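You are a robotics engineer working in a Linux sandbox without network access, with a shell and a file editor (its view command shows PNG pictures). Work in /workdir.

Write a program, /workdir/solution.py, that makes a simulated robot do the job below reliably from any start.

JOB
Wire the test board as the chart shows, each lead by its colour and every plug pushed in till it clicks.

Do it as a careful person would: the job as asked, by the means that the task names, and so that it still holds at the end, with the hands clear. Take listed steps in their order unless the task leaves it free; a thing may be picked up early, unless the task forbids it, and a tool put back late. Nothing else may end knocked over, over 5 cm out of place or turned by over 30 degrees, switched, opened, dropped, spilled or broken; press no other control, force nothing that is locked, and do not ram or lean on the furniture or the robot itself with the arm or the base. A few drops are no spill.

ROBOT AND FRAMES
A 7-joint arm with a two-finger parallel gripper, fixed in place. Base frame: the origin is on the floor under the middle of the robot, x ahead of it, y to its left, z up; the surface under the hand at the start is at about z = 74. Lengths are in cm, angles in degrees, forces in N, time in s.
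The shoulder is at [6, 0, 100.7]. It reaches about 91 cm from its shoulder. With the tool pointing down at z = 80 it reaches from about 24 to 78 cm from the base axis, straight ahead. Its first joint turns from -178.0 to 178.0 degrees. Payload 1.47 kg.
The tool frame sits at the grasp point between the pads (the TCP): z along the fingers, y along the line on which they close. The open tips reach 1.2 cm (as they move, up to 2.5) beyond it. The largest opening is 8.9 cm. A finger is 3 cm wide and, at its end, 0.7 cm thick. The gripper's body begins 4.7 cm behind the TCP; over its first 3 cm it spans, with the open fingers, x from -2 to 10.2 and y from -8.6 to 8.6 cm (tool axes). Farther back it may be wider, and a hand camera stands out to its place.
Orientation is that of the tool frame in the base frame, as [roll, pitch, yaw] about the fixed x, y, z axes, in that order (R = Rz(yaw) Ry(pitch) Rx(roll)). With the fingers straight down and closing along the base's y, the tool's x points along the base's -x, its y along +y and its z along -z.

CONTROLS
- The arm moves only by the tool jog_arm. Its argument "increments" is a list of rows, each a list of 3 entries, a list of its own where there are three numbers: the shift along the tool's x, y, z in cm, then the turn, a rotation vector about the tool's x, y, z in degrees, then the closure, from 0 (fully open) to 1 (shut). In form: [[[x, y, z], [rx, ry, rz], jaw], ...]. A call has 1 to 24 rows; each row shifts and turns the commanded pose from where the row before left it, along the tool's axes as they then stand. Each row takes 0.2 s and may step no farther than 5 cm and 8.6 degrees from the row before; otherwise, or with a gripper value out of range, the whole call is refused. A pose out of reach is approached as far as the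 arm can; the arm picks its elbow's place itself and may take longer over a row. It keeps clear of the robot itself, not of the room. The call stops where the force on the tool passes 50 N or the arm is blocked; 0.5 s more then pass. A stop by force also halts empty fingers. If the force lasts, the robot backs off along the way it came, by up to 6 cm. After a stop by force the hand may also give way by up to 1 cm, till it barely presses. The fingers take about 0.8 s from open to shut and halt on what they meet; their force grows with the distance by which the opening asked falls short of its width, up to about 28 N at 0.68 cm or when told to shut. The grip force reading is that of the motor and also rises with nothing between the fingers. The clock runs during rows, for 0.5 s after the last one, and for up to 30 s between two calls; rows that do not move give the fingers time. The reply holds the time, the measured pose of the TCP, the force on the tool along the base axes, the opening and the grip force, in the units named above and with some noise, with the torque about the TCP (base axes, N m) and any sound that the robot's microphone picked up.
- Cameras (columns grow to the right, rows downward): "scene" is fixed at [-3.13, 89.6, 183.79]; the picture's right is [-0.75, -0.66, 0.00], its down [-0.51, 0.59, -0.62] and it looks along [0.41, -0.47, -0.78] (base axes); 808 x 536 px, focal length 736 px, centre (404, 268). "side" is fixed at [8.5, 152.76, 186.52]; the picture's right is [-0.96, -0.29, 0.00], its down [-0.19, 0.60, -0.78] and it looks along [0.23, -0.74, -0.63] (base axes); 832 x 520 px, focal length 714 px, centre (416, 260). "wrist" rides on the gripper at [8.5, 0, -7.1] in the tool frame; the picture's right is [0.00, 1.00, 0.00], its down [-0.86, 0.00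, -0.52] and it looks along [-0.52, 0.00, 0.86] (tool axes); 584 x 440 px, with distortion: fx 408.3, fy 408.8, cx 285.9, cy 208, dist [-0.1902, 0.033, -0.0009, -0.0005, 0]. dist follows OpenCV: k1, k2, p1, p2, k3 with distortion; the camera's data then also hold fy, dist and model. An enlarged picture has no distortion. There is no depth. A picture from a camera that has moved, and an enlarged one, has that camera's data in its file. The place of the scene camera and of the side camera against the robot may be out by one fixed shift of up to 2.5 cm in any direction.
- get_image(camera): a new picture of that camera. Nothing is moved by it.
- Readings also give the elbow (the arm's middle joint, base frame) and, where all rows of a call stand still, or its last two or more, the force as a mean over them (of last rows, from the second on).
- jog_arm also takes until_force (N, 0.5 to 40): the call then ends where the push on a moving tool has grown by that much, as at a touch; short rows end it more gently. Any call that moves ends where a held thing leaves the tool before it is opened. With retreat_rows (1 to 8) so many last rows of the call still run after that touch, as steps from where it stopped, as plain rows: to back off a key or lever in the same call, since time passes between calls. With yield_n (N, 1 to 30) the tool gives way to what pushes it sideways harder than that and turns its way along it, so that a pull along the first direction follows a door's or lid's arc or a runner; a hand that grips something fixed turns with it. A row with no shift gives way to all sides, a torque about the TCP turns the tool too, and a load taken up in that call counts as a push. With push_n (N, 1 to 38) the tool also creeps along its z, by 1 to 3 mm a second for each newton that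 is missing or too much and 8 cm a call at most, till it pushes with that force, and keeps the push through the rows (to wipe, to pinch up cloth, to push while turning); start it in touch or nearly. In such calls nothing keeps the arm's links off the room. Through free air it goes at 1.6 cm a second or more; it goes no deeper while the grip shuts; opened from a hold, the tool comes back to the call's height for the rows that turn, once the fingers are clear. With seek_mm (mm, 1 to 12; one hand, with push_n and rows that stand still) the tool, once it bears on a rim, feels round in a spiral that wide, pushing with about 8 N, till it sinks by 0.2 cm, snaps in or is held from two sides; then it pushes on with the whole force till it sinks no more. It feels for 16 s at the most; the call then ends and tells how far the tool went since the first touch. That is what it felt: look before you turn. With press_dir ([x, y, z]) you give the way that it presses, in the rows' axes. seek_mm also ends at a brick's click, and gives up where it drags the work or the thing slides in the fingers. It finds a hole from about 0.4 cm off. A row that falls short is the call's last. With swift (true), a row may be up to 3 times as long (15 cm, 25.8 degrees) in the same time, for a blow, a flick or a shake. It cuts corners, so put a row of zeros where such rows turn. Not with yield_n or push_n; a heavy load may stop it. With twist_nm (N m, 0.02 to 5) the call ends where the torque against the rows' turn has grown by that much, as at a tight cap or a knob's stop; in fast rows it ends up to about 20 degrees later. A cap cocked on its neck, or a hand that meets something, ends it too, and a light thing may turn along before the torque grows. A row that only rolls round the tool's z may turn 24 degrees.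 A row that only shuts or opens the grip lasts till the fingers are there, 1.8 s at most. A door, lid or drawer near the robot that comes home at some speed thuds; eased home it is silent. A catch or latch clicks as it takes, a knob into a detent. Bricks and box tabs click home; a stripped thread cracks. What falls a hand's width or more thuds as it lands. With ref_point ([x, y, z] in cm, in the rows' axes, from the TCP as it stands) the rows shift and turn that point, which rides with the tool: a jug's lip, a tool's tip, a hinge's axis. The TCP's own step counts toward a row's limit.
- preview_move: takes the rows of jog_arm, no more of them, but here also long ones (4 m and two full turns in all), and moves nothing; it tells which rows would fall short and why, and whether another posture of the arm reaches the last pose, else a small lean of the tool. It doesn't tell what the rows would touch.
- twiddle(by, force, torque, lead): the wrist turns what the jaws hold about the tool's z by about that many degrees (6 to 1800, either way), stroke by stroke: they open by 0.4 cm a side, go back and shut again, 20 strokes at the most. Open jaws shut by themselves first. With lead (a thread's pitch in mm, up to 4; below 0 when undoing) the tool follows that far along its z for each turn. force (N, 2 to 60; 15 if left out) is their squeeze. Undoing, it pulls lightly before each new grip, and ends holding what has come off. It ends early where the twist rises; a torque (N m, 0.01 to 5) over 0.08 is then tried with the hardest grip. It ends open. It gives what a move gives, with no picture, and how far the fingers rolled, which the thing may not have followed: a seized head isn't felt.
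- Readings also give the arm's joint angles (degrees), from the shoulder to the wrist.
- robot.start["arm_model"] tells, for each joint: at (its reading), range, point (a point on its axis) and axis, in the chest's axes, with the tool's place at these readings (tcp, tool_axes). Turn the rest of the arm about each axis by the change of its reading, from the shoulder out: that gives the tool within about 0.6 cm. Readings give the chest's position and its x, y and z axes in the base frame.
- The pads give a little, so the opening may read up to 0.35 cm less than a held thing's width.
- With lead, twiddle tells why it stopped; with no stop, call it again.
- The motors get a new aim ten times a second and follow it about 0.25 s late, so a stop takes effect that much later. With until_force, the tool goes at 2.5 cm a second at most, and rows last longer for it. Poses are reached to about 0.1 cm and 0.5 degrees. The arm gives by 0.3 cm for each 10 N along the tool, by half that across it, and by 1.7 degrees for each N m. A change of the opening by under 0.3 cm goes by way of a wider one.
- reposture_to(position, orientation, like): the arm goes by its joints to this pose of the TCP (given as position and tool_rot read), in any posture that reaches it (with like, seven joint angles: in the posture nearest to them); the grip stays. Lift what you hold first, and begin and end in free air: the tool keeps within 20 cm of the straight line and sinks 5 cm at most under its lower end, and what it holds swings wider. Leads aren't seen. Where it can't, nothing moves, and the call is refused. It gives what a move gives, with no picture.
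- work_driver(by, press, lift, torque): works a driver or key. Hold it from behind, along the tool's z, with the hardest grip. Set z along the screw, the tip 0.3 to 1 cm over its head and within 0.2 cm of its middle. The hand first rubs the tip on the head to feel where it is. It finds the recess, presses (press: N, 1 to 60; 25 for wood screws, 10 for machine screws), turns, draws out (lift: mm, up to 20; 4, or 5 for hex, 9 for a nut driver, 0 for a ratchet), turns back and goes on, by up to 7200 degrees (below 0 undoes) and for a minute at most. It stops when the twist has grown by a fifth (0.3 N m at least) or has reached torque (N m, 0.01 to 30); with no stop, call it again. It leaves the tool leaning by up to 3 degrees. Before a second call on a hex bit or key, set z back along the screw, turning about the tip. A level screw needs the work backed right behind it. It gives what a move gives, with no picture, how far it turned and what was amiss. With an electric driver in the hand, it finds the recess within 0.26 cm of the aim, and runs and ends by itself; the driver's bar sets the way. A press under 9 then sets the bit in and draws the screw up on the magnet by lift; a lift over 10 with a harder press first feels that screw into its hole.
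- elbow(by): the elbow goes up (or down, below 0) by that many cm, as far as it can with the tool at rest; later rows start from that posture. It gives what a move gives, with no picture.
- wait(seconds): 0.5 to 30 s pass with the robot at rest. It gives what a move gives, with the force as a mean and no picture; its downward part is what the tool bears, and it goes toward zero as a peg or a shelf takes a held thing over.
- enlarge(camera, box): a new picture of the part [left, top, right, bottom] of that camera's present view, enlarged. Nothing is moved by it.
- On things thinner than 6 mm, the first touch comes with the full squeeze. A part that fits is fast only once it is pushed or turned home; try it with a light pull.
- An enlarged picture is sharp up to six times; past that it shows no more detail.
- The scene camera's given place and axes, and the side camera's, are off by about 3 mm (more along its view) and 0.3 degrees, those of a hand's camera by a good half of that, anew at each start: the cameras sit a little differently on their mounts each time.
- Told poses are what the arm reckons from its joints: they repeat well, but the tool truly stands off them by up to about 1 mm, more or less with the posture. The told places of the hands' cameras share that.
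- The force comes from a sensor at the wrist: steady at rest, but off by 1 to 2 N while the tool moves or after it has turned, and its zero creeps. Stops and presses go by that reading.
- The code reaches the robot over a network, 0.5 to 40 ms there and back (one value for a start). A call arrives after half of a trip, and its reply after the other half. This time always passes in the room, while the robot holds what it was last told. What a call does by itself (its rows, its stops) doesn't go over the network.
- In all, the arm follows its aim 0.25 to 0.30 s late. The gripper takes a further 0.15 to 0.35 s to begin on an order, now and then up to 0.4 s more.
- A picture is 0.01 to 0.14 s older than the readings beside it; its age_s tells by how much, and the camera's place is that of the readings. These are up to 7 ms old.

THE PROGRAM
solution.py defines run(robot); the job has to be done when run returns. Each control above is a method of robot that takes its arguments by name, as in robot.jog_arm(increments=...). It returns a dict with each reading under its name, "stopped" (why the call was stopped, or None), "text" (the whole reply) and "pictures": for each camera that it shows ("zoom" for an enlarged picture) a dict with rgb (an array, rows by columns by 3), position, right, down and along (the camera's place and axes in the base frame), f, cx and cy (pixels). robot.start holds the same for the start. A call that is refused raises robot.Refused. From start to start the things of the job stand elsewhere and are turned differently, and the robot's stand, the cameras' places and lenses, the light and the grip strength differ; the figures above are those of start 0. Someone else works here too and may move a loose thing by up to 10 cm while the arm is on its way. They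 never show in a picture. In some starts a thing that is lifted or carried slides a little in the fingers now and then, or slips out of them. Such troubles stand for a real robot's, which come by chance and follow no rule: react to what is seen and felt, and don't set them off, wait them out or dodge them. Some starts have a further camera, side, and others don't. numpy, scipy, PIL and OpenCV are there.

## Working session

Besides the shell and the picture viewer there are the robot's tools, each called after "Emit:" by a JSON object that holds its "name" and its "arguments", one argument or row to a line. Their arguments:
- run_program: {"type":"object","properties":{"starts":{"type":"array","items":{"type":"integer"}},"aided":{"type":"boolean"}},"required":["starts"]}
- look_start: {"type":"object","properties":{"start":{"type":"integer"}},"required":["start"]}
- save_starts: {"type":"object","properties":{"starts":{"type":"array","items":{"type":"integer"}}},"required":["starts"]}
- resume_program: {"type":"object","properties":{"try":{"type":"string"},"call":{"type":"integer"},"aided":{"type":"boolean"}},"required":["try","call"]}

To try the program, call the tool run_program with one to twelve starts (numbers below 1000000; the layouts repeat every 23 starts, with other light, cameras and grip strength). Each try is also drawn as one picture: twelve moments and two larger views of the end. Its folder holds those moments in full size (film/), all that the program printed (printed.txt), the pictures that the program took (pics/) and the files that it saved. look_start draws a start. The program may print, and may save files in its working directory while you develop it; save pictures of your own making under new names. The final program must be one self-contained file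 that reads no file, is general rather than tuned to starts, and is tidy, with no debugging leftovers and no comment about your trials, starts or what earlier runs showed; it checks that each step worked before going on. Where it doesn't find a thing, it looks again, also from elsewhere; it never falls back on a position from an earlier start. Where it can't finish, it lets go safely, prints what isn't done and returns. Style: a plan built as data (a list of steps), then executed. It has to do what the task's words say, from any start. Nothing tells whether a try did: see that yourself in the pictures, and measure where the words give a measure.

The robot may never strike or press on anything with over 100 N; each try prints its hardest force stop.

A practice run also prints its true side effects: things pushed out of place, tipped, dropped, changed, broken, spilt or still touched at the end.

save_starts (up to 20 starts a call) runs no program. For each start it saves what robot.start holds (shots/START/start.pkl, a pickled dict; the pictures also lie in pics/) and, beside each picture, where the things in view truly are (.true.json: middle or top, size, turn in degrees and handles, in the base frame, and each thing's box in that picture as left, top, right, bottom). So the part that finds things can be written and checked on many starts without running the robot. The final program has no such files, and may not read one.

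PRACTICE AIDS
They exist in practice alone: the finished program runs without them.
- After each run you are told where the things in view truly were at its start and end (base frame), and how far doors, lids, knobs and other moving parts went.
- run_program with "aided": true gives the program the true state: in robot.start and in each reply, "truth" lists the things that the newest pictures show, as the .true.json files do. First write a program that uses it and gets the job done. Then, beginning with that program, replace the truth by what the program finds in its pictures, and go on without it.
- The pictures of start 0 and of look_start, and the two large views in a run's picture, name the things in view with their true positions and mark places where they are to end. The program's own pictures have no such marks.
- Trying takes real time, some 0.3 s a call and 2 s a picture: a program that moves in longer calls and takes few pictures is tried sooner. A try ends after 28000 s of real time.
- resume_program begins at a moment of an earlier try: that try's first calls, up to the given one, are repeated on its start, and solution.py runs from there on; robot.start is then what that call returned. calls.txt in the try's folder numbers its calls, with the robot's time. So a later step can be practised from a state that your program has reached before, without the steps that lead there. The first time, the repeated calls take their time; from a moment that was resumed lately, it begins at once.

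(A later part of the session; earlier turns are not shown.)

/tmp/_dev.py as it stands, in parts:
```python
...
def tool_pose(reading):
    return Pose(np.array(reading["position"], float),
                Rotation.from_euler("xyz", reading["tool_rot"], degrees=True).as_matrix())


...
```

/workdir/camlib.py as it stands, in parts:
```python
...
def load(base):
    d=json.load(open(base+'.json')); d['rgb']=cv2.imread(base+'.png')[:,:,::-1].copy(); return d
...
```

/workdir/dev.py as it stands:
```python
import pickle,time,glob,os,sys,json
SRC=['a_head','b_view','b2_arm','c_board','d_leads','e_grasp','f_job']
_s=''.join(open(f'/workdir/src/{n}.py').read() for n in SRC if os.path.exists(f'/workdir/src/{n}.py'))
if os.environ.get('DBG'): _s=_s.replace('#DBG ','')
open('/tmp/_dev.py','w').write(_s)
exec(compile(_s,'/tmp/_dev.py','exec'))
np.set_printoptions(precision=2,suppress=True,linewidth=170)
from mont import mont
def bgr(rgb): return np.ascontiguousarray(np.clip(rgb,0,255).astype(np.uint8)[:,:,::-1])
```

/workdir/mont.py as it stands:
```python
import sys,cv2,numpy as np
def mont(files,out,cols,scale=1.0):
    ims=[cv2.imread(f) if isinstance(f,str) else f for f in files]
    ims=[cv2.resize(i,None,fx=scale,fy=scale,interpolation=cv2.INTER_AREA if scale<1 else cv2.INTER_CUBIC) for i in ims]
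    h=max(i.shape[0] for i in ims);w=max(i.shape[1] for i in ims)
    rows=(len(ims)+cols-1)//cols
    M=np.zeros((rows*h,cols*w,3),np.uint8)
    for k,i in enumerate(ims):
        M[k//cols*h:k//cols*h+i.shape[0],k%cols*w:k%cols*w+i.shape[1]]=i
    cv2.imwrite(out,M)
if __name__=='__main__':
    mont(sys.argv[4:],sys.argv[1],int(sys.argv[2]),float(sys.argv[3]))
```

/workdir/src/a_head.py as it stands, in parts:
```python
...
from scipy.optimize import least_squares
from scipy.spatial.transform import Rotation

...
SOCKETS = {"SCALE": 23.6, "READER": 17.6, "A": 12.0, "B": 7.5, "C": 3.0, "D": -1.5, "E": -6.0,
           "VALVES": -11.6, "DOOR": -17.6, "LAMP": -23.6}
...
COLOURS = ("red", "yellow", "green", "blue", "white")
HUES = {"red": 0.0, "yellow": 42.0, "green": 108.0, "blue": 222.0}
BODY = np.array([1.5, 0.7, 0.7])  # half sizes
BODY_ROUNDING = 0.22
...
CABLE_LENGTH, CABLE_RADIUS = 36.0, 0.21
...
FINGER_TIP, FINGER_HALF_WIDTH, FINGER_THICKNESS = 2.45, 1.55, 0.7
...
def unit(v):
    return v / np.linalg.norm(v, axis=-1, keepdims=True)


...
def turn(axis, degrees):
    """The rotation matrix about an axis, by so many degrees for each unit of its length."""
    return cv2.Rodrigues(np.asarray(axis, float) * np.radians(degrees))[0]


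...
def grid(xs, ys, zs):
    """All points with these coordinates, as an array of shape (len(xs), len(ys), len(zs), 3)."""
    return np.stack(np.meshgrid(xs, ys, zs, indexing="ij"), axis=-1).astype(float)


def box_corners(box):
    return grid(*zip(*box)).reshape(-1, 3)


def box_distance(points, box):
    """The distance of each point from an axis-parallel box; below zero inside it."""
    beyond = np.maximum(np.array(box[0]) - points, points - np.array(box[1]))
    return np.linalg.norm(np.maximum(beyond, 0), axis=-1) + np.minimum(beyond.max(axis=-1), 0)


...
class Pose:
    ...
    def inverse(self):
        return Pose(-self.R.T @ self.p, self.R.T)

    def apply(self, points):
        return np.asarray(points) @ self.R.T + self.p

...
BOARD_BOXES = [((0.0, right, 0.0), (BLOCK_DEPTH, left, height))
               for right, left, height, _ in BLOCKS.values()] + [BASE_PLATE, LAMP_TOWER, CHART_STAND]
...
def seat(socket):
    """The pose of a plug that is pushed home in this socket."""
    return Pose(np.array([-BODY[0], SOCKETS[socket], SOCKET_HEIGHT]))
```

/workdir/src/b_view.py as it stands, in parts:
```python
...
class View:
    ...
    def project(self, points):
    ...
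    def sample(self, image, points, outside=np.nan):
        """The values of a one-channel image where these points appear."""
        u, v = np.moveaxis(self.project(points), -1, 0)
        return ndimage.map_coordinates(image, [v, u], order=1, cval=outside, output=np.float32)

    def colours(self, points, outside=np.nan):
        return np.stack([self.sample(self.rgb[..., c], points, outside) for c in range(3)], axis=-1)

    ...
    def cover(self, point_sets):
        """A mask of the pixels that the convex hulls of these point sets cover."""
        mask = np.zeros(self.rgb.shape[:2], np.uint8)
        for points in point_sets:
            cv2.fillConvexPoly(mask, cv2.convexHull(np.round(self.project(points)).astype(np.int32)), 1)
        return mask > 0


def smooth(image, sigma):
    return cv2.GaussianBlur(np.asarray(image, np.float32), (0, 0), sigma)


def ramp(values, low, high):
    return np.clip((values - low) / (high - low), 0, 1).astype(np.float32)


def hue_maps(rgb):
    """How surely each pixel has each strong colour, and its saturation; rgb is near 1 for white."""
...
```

```bash
cd /workdir; cat > src/d_leads.py <<'EOF'


# ---------------------------------------------------------------- finding the leads

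def hand_parts(opening):
    """The corners of the hand's convex parts, in the tool frame: first those that the camera sees."""
    gap, parts = opening / 2, []
    for side in (-1, 1):
        plate = ((-FINGER_HALF_WIDTH, gap, -1.6), (FINGER_HALF_WIDTH, gap + FINGER_THICKNESS, FINGER_TIP))
        rib = ((-0.9, gap, -2.4), (0.9, gap + 1.3, 1.55))
        link = [(x, gap + y, z) for x in (-0.7, 0.7) for y, z in ((0, -2.2), (1.5, -1.3), (5.1, -4.3), (5.1, -5.4), (0, -5.4))]
        parts += [corners * [1, side, 1] for corners in (box_corners(plate), box_corners(rib), np.array(link))]
    body = [(x * reach, y, z) for x in (-1, 1) for y in (-5.1, 5.1) for reach, z in ((2.8, -4.7), (3.8, -15))]
    camera = [(x, y, z) for y in (-1.4, 1.4) for x, z in ((9.5, -6.6), (10.8, -8.7), (8.8, -9.9), (2, -11), (2, -8.5))]
    return parts + [np.array(body), np.array(camera), box_corners(((-5.5, -3, -12), (0, 3, -8.2))),
                    box_corners(((-5.5, -5.5, -32), (5.5, 5.5, -15)))]


class LeadView(View):
    """A wrist picture with a map for each lead colour; what the hand or the board hides is unknown."""

    def __init__(self, picture, frame, offset, tool, opening, table_tint=None):
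        super().__init__(picture, frame, offset)
        self.pixels_per_cm = self.K[0, 0] / max(self.camera.p[2], 8.0)
        self.hand = self.cover([tool.apply(part) for part in hand_parts(opening)[:6]])
        self.board = self.cover([box_corners(box) for box in BOARD_BOXES])
        rgb = smooth(self.rgb, 0.6)
        table = self.cover([grid((-21, -1), (y, y + 6), [0]).reshape(-1, 3) for y in range(-42, 42, 6)])
        table &= ~self.hand & ~self.board
        self.table_tint = np.median(rgb[table], axis=0) if table_tint is None and table.sum() > 2000 else table_tint
        if self.table_tint is None:
            self.table_tint = np.median(rgb, axis=(0, 1))
        self.even = rgb * (TABLE_TINT / self.table_tint).astype(np.float32)
        self.maps, saturation, value = hue_maps(self.even)
        red = np.where(self.hand | self.board, TABLE_TINT[0], self.even[..., 0])
        shrink = 4 / self.pixels_per_cm
        coarse = ndimage.median_filter(cv2.resize(red, None, fx=shrink, fy=shrink, interpolation=cv2.INTER_AREA), 21)
        ground = np.maximum(cv2.resize(coarse, red.shape[::-1]), 0.75 * TABLE_TINT[0])
        self.maps["white"] = ramp(self.even[..., 0] / ground, 1.12, 1.32) * ramp(saturation, 0.24, 0.14)
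        self.maps["any"] = np.max(list(self.maps.values()), axis=0)
        self.maps["dark"] = ramp(value, 0.42, 0.28)
        self.hidden = cv2.dilate(np.uint8(self.hand), np.ones((13, 13))) | cv2.dilate(np.uint8(self.board), np.ones((5, 5)))

    def read(self, name, points):
        """A map's values at these points, or NaN where they are out of sight."""
        return np.where(self.sample(self.hidden, points, 1.0) > 0, np.nan, self.sample(self.maps[name], points))

    def contrast(self, colour):
        """An image that is bright for this colour and mixes evenly across its edges."""
        return self.even @ np.array(CONTRASTS[colour], np.float32)


def mean_seen(values, unseen, axis=None):
    """The mean of the values that are not NaN, drawn toward `unseen` where there are few."""
    return (np.nansum(values, axis) + 0.5 * unseen) / (np.sum(~np.isnan(values), axis) + 0.5)


def plug_scores(views, colour, centres, axes):
    """How much the pictures look like a plug of this colour at each of these poses."""
    def at(name, xs, ys):
        points = centres[:, None] + np.einsum("nij,kj->nki", axes, grid(xs, ys, [0]).reshape(-1, 3))
        return np.concatenate([view.read(name, points) for view in views], axis=1)

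    body = (np.linspace(-1.25, 1.25, 5), (-0.45, 0, 0.45))
    inside = mean_seen(0.6 * at(colour, *body) + 0.4 * at("any", *body), 0, 1)
    outside = mean_seen(np.c_[at(colour, (-1, 0, 1), (-1.35, 1.35)), at(colour, (-2.1, 2.1), (-0.7, 0.7))], 0.5, 1)
    boot = mean_seen(at("dark", (-1.85, -2.15), [0]), 0.3, 1) - 0.5 * mean_seen(at("dark", (1.85, 2.15), [0]), 0.3, 1)
    cable = mean_seen(at(colour, (-2.9, -3.3), [0]), 0.3, 1) - mean_seen(at(colour, (2.9, 3.3), [0]), 0.3, 1)
    return inside - outside + 0.3 * boot + 0.15 * cable


def body_surface():
    """Points on the rounded corners of a plug's body."""
    shares = np.linspace(0, 1, 4)
    octant = unit(grid(shares, shares, shares).reshape(-1, 3)[1:])
    return (box_corners(((-1,) * 3, (1,) * 3))[:, None] * (BODY - BODY_ROUNDING + BODY_ROUNDING * octant)).reshape(-1, 3)


BODY_SURFACE = body_surface()


def outline_edges(view, colour, pose, span, count=56):
    """Points on a plug's outline, their normals in the picture, and the edge pixels found near them."""
    pixels = view.project(pose.apply(BODY_SURFACE))
    ring = cv2.convexHull(pixels.astype(np.float32), returnPoints=False).ravel()
    ring = np.r_[ring, ring[0]]
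    length = np.r_[0, np.cumsum(np.linalg.norm(np.diff(pixels[ring], axis=0), axis=1))]
    marks = (np.arange(count) + 0.5) * length[-1] / count
    points = np.stack([np.interp(marks, length, values) for values in BODY_SURFACE[ring].T], axis=1)
    normals = unit(np.diff(pixels[ring], axis=0)[np.searchsorted(length, marks) - 1] @ [[0, -1], [1, 0]])
    scale = view.K[0, 0] / np.linalg.norm(pose.p - view.camera.p)
    steps = np.arange(-span * scale - 2, span * scale + 2.1, 0.5)
    lines = view.project(pose.apply(points))[:, None] + steps[:, None] * normals[:, None]

    def profile(image, outside):
        return ndimage.map_coordinates(image, [lines[..., 1], lines[..., 0]], order=1, cval=outside, output=np.float32)

    own = profile(view.maps[colour], 0.0)
    fall = -ndimage.gaussian_filter1d(profile(view.contrast(colour), 0.0), 2.0, axis=1, order=1, mode="nearest")
    gate = ndimage.maximum_filter1d(own, 13, axis=1) * (1.2 - ndimage.minimum_filter1d(own, 13, axis=1))
    best = np.argmax(fall * gate * np.exp(-0.5 * (steps / steps[-1]) ** 2), axis=1)
    rows = np.arange(count)
    good = ((fall * gate)[rows, best] > 0.012) & (best > 0) & (best < len(steps) - 1)
    good &= profile(view.hidden, 1.0).max(axis=1) == 0
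    return points[good], normals[good] / scale, lines[rows, best][good]


def fit_plug(views, colour, start, spread, spans=(0.5, 0.3, 0.15)):
    """Fit a plug's outline; spread is how far it may shift (x, y, z) and turn (about its own axes).

    Returns the pose and the number of outline points that agree with it."""
    def pose(v):
        return Pose(start.p + v[:3], start.R @ turn(v[3:], 1.0))

    def errors(v):
        here = pose(v)
        return np.concatenate([np.sum((view.project(here.apply(points)) - pixels) * normals, axis=1)
                               for view, (points, normals, pixels) in zip(views, edges)])

    values, spread = np.zeros(6), np.array(spread, float)
    for span in spans:
        edges = [outline_edges(view, colour, pose(values), span) for view in views]
        for _ in range(2):
            weights = 1 / np.hypot(errors(values), 0.2 * span) / 2
            values = least_squares(lambda v: np.r_[errors(v) * weights, v / spread], values, x_scale=spread, max_nfev=4).x
    return pose(values), int(np.sum(np.abs(errors(values)) < 0.08))


@dataclass
class Plug:
    colour: str
    pose: Pose
    socket: str = None

    def points(self):
        """Points all over it, pin and boot included."""
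        body = grid(np.linspace(-1.35, 1.35, 7), (-0.5, 0, 0.5), (-0.5, 0.5)).reshape(-1, 3)
        return self.pose.apply(np.r_[body, grid((-2.3, -1.8, 1.8, 2.2), [0], [0]).reshape(-1, 3)])


def find_seated(views):
    """The plugs that stick in sockets."""
    found = []
    for socket in SOCKETS:
        pose = seat(socket)
        score, colour = max((plug_scores(views, c, pose.p[None], pose.R[None])[0], c) for c in COLOURS)
        if score > 0.7:
            found.append(Plug(colour, pose, socket))
    return found


def find_loose(views, colour, seated):
    """The loose plugs of one colour."""
    headings = np.array([turn(Z, heading) for heading in range(0, 360, 15)])
    heights = np.array([0.7, 1.1, 1.6, 2.2, 3.0, 4.0, 5.0])
    shifts = grid((-0.5, 0, 0.5), (-0.5, 0, 0.5), [0]).reshape(-1, 3)
    seeds = []
    for view in views:
        solid = smooth(view.maps[colour] * (view.hidden == 0), 0.4 * view.pixels_per_cm)
        peaks = (solid > 0.48) & (solid == ndimage.maximum_filter(solid, int(1.5 * view.pixels_per_cm)))
        for row, column in np.argwhere(peaks):
            ray = view.rays([column, row])[0]
            line = view.camera.p + ray * ((heights - view.camera.p[2]) / ray[2])[:, None]
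            if box_distance(line[0], LEAD_ZONE) < 0:
                backing = mean_seen(np.array([v.read(colour, line) for v in views]), 0, 0) - 0.04 * heights
                seeds.append((solid[row, column] + backing.max(), line[np.argsort(-backing)[:3]]))
    tried, found = [], []
    for _, line in sorted(seeds, key=lambda seed: -seed[0])[:30]:
        if any(np.linalg.norm(line[0] - point) < 0.8 for point in tried):
            continue
        tried.append(line[0])
        centres = np.repeat((line[:, None] + shifts).reshape(-1, 3), len(headings), axis=0)
        axes = np.tile(headings, (len(centres) // len(headings), 1, 1))
        scores = plug_scores(views, colour, centres, axes) - 0.03 * centres[:, 2]
        best = np.argmax(scores)
        if scores[best] > 0.45 and all(np.linalg.norm(centres[best] - pose.p) > 1.0 for _, pose in found):
            pose, support = fit_plug(views, colour, Pose(centres[best], axes[best]), (1, 1, 0.4, 8, 8, 15))
            score = plug_scores(views, colour, pose.p[None], pose.R[None])[0]
            #DBG print(colour, pose.p, round(pose.heading), round(pose.pitch), "roll %.0f" % np.degrees(np.arcsin(pose.R[2, 1])), "%.2f %.2f" % (scores[best], score), support)
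            if score > 0.6 and support >= 25:
                found.append((score, pose))
    plugs = [plug for plug in seated if plug.colour == colour]
    for _, pose in sorted(found, key=lambda item: -item[0]):
        if len(plugs) < 2 and all(np.linalg.norm(pose.p - plug.pose.p) > 1.3 for plug in plugs):
            plugs.append(Plug(colour, pose))
    return [plug for plug in plugs if plug.socket is None]


def trace_cable(views, colour, plugs):
    """Points along the middle of a cable: each ridge pixel is put at the height where the views agree."""
    heights = np.arange(CABLE_RADIUS, 6.5, 0.15)
    bodies = [plug.pose.apply(BODY_SURFACE * 1.15) for plug in plugs if plug.colour == colour]
    ridges = [smooth(view.maps[colour], 0.13 * view.pixels_per_cm) for view in views]
    cloud = []
    for view, ridge in zip(views, ridges):
        depth = smooth(ndimage.distance_transform_edt(ridge > 0.35), 0.7)
        crest = (depth > 0.9) & (depth >= ndimage.maximum_filter(depth, 3) - 0.25) & (view.hidden == 0) & ~view.cover(bodies)
        pixels = np.argwhere(crest)[::2, ::-1]
        if len(pixels):
            rays = view.rays(pixels)
            lines = view.camera.p + rays[:, None] * ((heights - view.camera.p[2]) / rays[:, 2:])[..., None]
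            votes = np.array([np.fmax(other.sample(other_ridge, lines), 0.6 * other.read("any", lines))
                              + 0 * other.read(colour, lines)
                              for other, other_ridge in zip(views, ridges) if other is not view])
            agreement = mean_seen(votes, 0.5, 0) - 0.03 * heights
            best = np.argmax(agreement, axis=1)
            cloud.append(lines[np.arange(len(lines)), best][agreement.max(axis=1) > 0.4])
    cloud = np.concatenate(cloud + [np.zeros((0, 3))])
    cloud = cloud[box_distance(cloud, LEAD_ZONE) < 0]
    if len(cloud) < 10:
        return cloud
    _, neighbours = cKDTree(cloud[:, :2]).query(cloud[:, :2], 10)
    cloud = cloud[np.abs(cloud[:, 2] - np.median(cloud[neighbours, 2], axis=1)) < 0.35]
    cloud = cloud[cKDTree(cloud).query_ball_point(cloud, 0.6, return_length=True) >= 4]
    return cloud[np.unique(np.round(cloud / 0.25), axis=0, return_index=True)[1]]


class Scene:
    """The plugs and cables that a set of pictures shows."""

    def __init__(self, views):
        self.seated = find_seated(views)
        self.loose = [plug for colour in COLOURS for plug in find_loose(views, colour, self.seated)]
        self.plugs = self.seated + self.loose
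        self.cables = {colour: trace_cable(views, colour, self.plugs) for colour in COLOURS}
EOF
python3 - <<'EOF'
s=open('/workdir/src/a_head.py').read()
s=s.replace("from scipy.spatial.transform","from scipy.spatial import cKDTree\nfrom scipy.spatial.transform")
s=s.replace('''BODY = np''','''CONTRASTS = {"red": (1, -0.8, -0.2), "yellow": (0.7, 0.3, -1), "green": (-0.4, 1.2, -0.9), "blue": (-1, -0.2, 1.2),
             "white": (1.4, -0.6, 0)}
TABLE_TINT = np.array([0.55, 0.63, 0.59])
LEAD_ZONE = ((-34.0, -52.0, -1.0), (12.0, 52.0, 8.0))
BODY = np''')
open('/workdir/src/a_head.py','w').write(s)
EOF
cat > t6.py <<'EOF'
from dev import *
from devdraw import *
ims=[]
for s in sys.argv[1:]:
    L=pickle.load(open(f'runs/011_start{s}/log.pkl','rb')); p,R,off=pickle.load(open(f'runs/011_start{s}/fit.pkl','rb')); F=Pose(p,R)
    t=time.time()
    V=[LeadView(q,F,off,F.inverse()@tool_pose(r),r['opening']) for n,q,r in L['pics'] if n=='survey']
    print(s,V[0].table_tint,time.time()-t)
    S=Scene(V); print(len(S.loose),len(S.seated),time.time()-t)
    ims.append(draw_scene(S,V))
mont(ims,'v/m1.png',2)
mont([maps_image(v) for v in V],'v/m2.png',3)
EOF
cat > devdraw.py <<'EOF'
from dev import *
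COL={'red':(0,0,255),'yellow':(0,220,255),'green':(0,200,0),'blue':(255,80,0),'white':(255,255,255)}
def maps_image(v):
    im=np.full(v.rgb.shape,90.,np.float32)*(1-v.maps['dark'][...,None])
    for c in COLOURS: im=im*(1-v.maps[c][...,None])+v.maps[c][...,None]*np.array(COL[c])
    im[v.hidden>0]=0.5*bgr(v.rgb)[v.hidden>0]+[40,0,40]
    return im.astype(np.uint8)
def draw_scene(S,V,k=10):
    P=grid(np.arange(6,-30,-1/k),np.arange(46,-46,-1/k),[0.3])[:,:,0]
    im=np.zeros(P.shape[:2]+(3,),np.float32); best=np.full(P.shape[:2],1e9)
    for v in V:
        d=np.linalg.norm(P-v.camera.p,axis=-1); d[v.sample(v.hand.astype(np.uint8),P,1.)>0]=1e9; m=d<best; best[m]=d[m]; im[m]=v.colours(P,0)[m]
    im=bgr(im*0.6); px=lambda p:(int((46-p[1])*k),int((6-p[0])*k))
    for c,pts in S.cables.items():
        for p in pts: cv2.circle(im,px(p),1,COL[c] if p[2]<0.45 else (255,0,255) if p[2]<1.2 else (255,255,0) if p[2]<2.5 else (0,128,255),-1)
    for g in S.plugs:
        q=g.pose.apply([[1.5,.7,0],[2.4,0,0],[1.5,-.7,0],[-1.5,-.7,0],[-1.5,.7,0]]); cv2.polylines(im,[np.array([px(p) for p in q])],True,COL[g.colour],1)
        cv2.putText(im,g.socket or '%.1f'%g.pose.p[2],px(g.pose.p+[1,1,0]),0,.4,(255,255,255))
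    return im
EOF
DBG=1 python3 t6.py 1 17 9 21 2 15
```

```text
1 [151.14 170.19 159.89] 1.4458897113800049
red [-16.8  -17.34   0.82] -99 -8 roll 6 1.19 1.35 91
red [-12.49  23.3    0.63] 88 1 roll 1 1.30 1.37 113
yellow [-20.68  11.07   0.94] 90 16 roll 10 1.29 1.32 104
yellow [-12.93 -29.01   0.6 ] -79 0 roll -2 1.33 1.38 111
yellow [-15.47 -15.     1.63] -64 -6 roll -4 0.53 0.30 13
green [ -8.12 -10.98   0.77] -88 5 roll -1 1.34 1.34 126
green [-9.65 30.06  0.44] 93 8 roll -3 1.35 1.34 87
blue [-2.98 13.79  0.57] 88 2 roll -4 1.38 1.39 132
blue [ -4.54 -27.11   0.6 ] -92 -1 roll 2 1.37 1.38 127
blue [ -3.33 -43.28   0.51] 89 1 roll -16 0.84 0.92 42
blue [ -0.11 -43.18   0.75] 99 -1 roll -12 0.68 0.42 20
blue [  1.62 -42.42   0.91] -1 0 roll 6 0.66 0.68 32
blue [ -0.55 -44.76   0.67] -95 -3 roll -2 0.70 0.44 21
blue [  1.87 -44.33   1.64] -81 -6 roll -9 0.59 0.14 22
white [-17.31 -24.78   0.53] -85 1 roll -7 1.17 1.17 74
white [-17.43  15.88   0.78] 102 -12 roll 5 1.25 1.36 75
white [ -1.58 -44.29   0.76] 89 4 roll 10 0.93 0.95 25
10 0 13.093491077423096
17 [ 89.49 102.63 105.39] 1.804326057434082
red [-12.99  13.47   0.72] 92 21 roll 0 1.35 1.21 121
red [ -9.86 -27.23   0.47] -96 1 roll -1 1.24 1.37 103
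red [-11.39  -4.71   0.89] 101 0 roll -3 0.48 0.19 69
yellow [-18.84   9.2    0.42] 91 3 roll 8 1.27 1.33 138
yellow [-19.46 -31.86   0.29] -93 -5 roll -4 1.32 1.35 96
yellow [-15.86  52.72   0.77] -106 -1 roll 1 0.95 0.78 11
green [-15.27 -24.47   0.43] -103 -7 roll -3 1.28 1.34 65
green [-7.97 15.82  0.64] 88 -20 roll -6 1.36 1.33 100
blue [ -5.73 -24.64   0.54] -90 -3 roll 3 1.37 1.39 111
blue [-4.72 16.24  0.67] 87 -6 roll -6 1.37 1.39 118
blue [  0.74 -44.92   0.55] 105 11 roll -4 0.69 0.59 14
blue [ -1.62 -44.32   0.61] -174 -7 roll 0 0.84 0.66 26
blue [  1.72 -44.19   0.79] 2 2 roll 3 0.71 0.53 26
blue [  0.39 -47.25   0.72] -99 2 roll 1 0.58 0.52 8
white [-14.34  -9.11   0.45] -82 -3 roll -2 1.15 1.16 115
white [ -0.75 -46.41   0.76] 84 8 roll 6 0.93 0.94 19
white [-21.79  30.96   1.32] 98 4 roll -0 1.01 0.81 26
10 0 13.60962200164795
9 [135.08 143.92 134.51] 1.354970932006836
red [-10.02 -22.14   0.53] -90 -4 roll 2 1.36 1.39 139
red [-1.34 17.52  0.76] 65 1 roll 0 1.26 1.30 64
yellow [-12.72  16.29   0.72] 73 -17 roll 0 1.19 1.36 107
yellow [-20.8  -22.62   0.54] -78 -5 roll -7 1.20 1.32 70
yellow [-16.92   6.44   0.89] 70 -2 roll -3 0.57 0.12 65
green [ -1.52 -14.8    0.96] -67 0 roll -6 1.18 1.31 70
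green [-10.59  24.08   0.62] 84 4 roll 1 1.23 1.39 97
blue [ -2.53 -19.95   0.64] -87 -10 roll 2 1.36 1.36 119
blue [-3.3  21.01  0.48] 90 -5 roll -3 1.37 1.40 138
blue [ -0.86 -38.56   1.22] -3 -2 roll -10 0.66 0.63 24
blue [  0.86 -39.02   0.66] -5 -3 roll 3 0.70 0.72 60
blue [ -4.12 -39.87   0.48] 90 4 roll -3 0.87 0.88 46
blue [ -1.35 -41.42   0.54] -99 -3 roll 3 0.65 0.40 13
blue [  0.78 -40.66   2.05] -81 -7 roll -9 0.57 0.22 27
white [-15.1   -7.88   0.66] -86 3 roll -4 1.22 1.27 100
white [-18.89  32.54   2.  ] 100 -11 roll 11 1.05 0.98 57
white [ -2.71 -40.59   1.3 ] 90 5 roll 14 0.93 0.97 28
white [ -6.24 -49.63   0.7 ] -68 -2 roll 3 0.75 0.64 8
white [-13.94 -49.74   0.79] 87 -1 roll 0 0.72 0.57 28
white [-29.64   7.18   0.72] 4 1 roll -0 0.62 0.59 7
10 0 13.775640487670898
21 [150.05 159.69 154.13] 1.2406597137451172
red [-11.6    9.83   0.61] 95 2 roll -1 1.29 1.36 158
red [ -8.62 -31.09   0.74] -88 2 roll -2 1.28 1.38 85
yellow [-21.85  14.35   0.6 ] 93 -3 roll 9 1.36 1.39 114
yellow [-21.05 -26.81   0.37] -91 -8 roll -4 1.30 1.31 42
yellow [-15.7   48.8    0.54] 90 -18 roll 1 0.98 0.81 19
green [-6.03 25.22  0.65] 87 -3 roll -5 1.37 1.39 127
green [ -7.16 -15.75   0.76] -89 -14 roll 4 1.35 1.36 121
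blue [-4.91 10.88  0.63] 90 1 roll -3 1.36 1.37 192
blue [ -5.27 -30.22   0.61] -90 -7 roll -1 1.34 1.37 80
blue [  0.7  -47.1    1.64] 4 3 roll -1 0.69 0.65 13
blue [ -2.25 -49.21   0.74] 90 1 roll 0 0.88 0.88 23
blue [  2.89 -48.28   0.6 ] -18 -1 roll -4 0.76 0.61 17
white [-17.53  16.55   1.13] 93 1 roll 3 1.21 1.23 81
white [-14.79 -24.66   1.31] -86 1 roll -5 1.28 1.33 68
white [ -1.   -50.23   0.7 ] 14 4 roll 0 0.97 0.87 10
10 0 11.356675863265991
2 [113.7  129.77 122.89] 0.9184658527374268
red [-6.03  9.04  0.6 ] 94 0 roll -5 1.28 1.35 177
red [ -0.49 -31.51   0.42] -91 -10 roll 5 1.29 1.31 50
yellow [-17.3    7.78   0.6 ] 106 3 roll 6 1.35 1.34 144
yellow [-13.29  51.4    1.67] -105 3 roll 5 0.89 0.72 13
yellow [ -9.07 -31.91   0.33] -99 -9 roll -2 1.17 1.31 49
yellow [-12.9   -4.99   0.62] 90 0 roll 10 0.45 0.20 15
yellow [-12.48  -7.51   1.1 ] -77 -2 roll 2 0.46 0.24 46
yellow [ -9.94 -12.14   1.04] 120 0 roll 4 0.50 0.17 21
green [-4.74 17.01  0.78] 66 -9 roll -3 1.18 1.38 132
green [-16.54 -22.28   0.46] -106 -10 roll 1 1.32 1.31 84
blue [-2.64 16.64  0.71] 91 -2 roll -3 1.36 1.40 126
blue [ -2.63 -24.69   0.23] -86 -7 roll 5 1.28 1.31 85
white [-9.08 28.55  0.58] 91 3 roll -1 1.32 1.21 80
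white [ -8.58 -12.31   0.85] -92 -16 roll 7 1.24 1.18 51
10 0 7.322612762451172
15 [156.13 169.64 156.01] 0.961153507232666
red [ -9.48 -25.48   0.91] -74 1 roll -2 1.35 1.39 100
red [-3.37 13.01  1.01] 59 -3 roll 14 1.34 1.37 88
yellow [-15.51 -26.     0.6 ] -87 -3 roll -4 1.36 1.37 126
yellow [-17.42   0.04   0.7 ] 90 -2 roll 7 0.53 0.24 48
yellow [-16.15 -10.94   0.72] 79 0 roll 7 0.54 0.23 31
yellow [-19.01  14.71   0.93] 99 -8 roll -8 0.90 1.01 48
yellow [-17.42  -0.56   0.9 ] -89 -1 roll -4 0.55 0.35 60
green [ -6.66 -18.18   0.67] -79 -7 roll 4 1.20 1.35 122
green [-11.87  22.62   0.68] 94 -2 roll -1 1.26 1.34 60
blue [ -4.71 -23.26   0.59] -89 -7 roll 2 1.37 1.40 137
blue [-4.62 17.76  0.56] 90 5 roll -4 1.35 1.35 100
blue [  2.38 -43.97   0.78] 90 -4 roll -0 0.75 0.57 13
blue [ -1.42 -44.1    0.65] 90 1 roll -16 0.82 0.86 39
blue [  2.02 -44.92   1.59] -92 4 roll 1 0.91 0.74 19
white [-16.28 -16.62   1.4 ] -89 -22 roll -2 1.32 1.13 99
white [-18.64  24.25   1.64] 97 -4 roll 7 1.06 0.86 41
white [  0.34 -45.15   0.86] 92 8 roll 10 0.93 0.95 24
10 0 8.587711572647095
```

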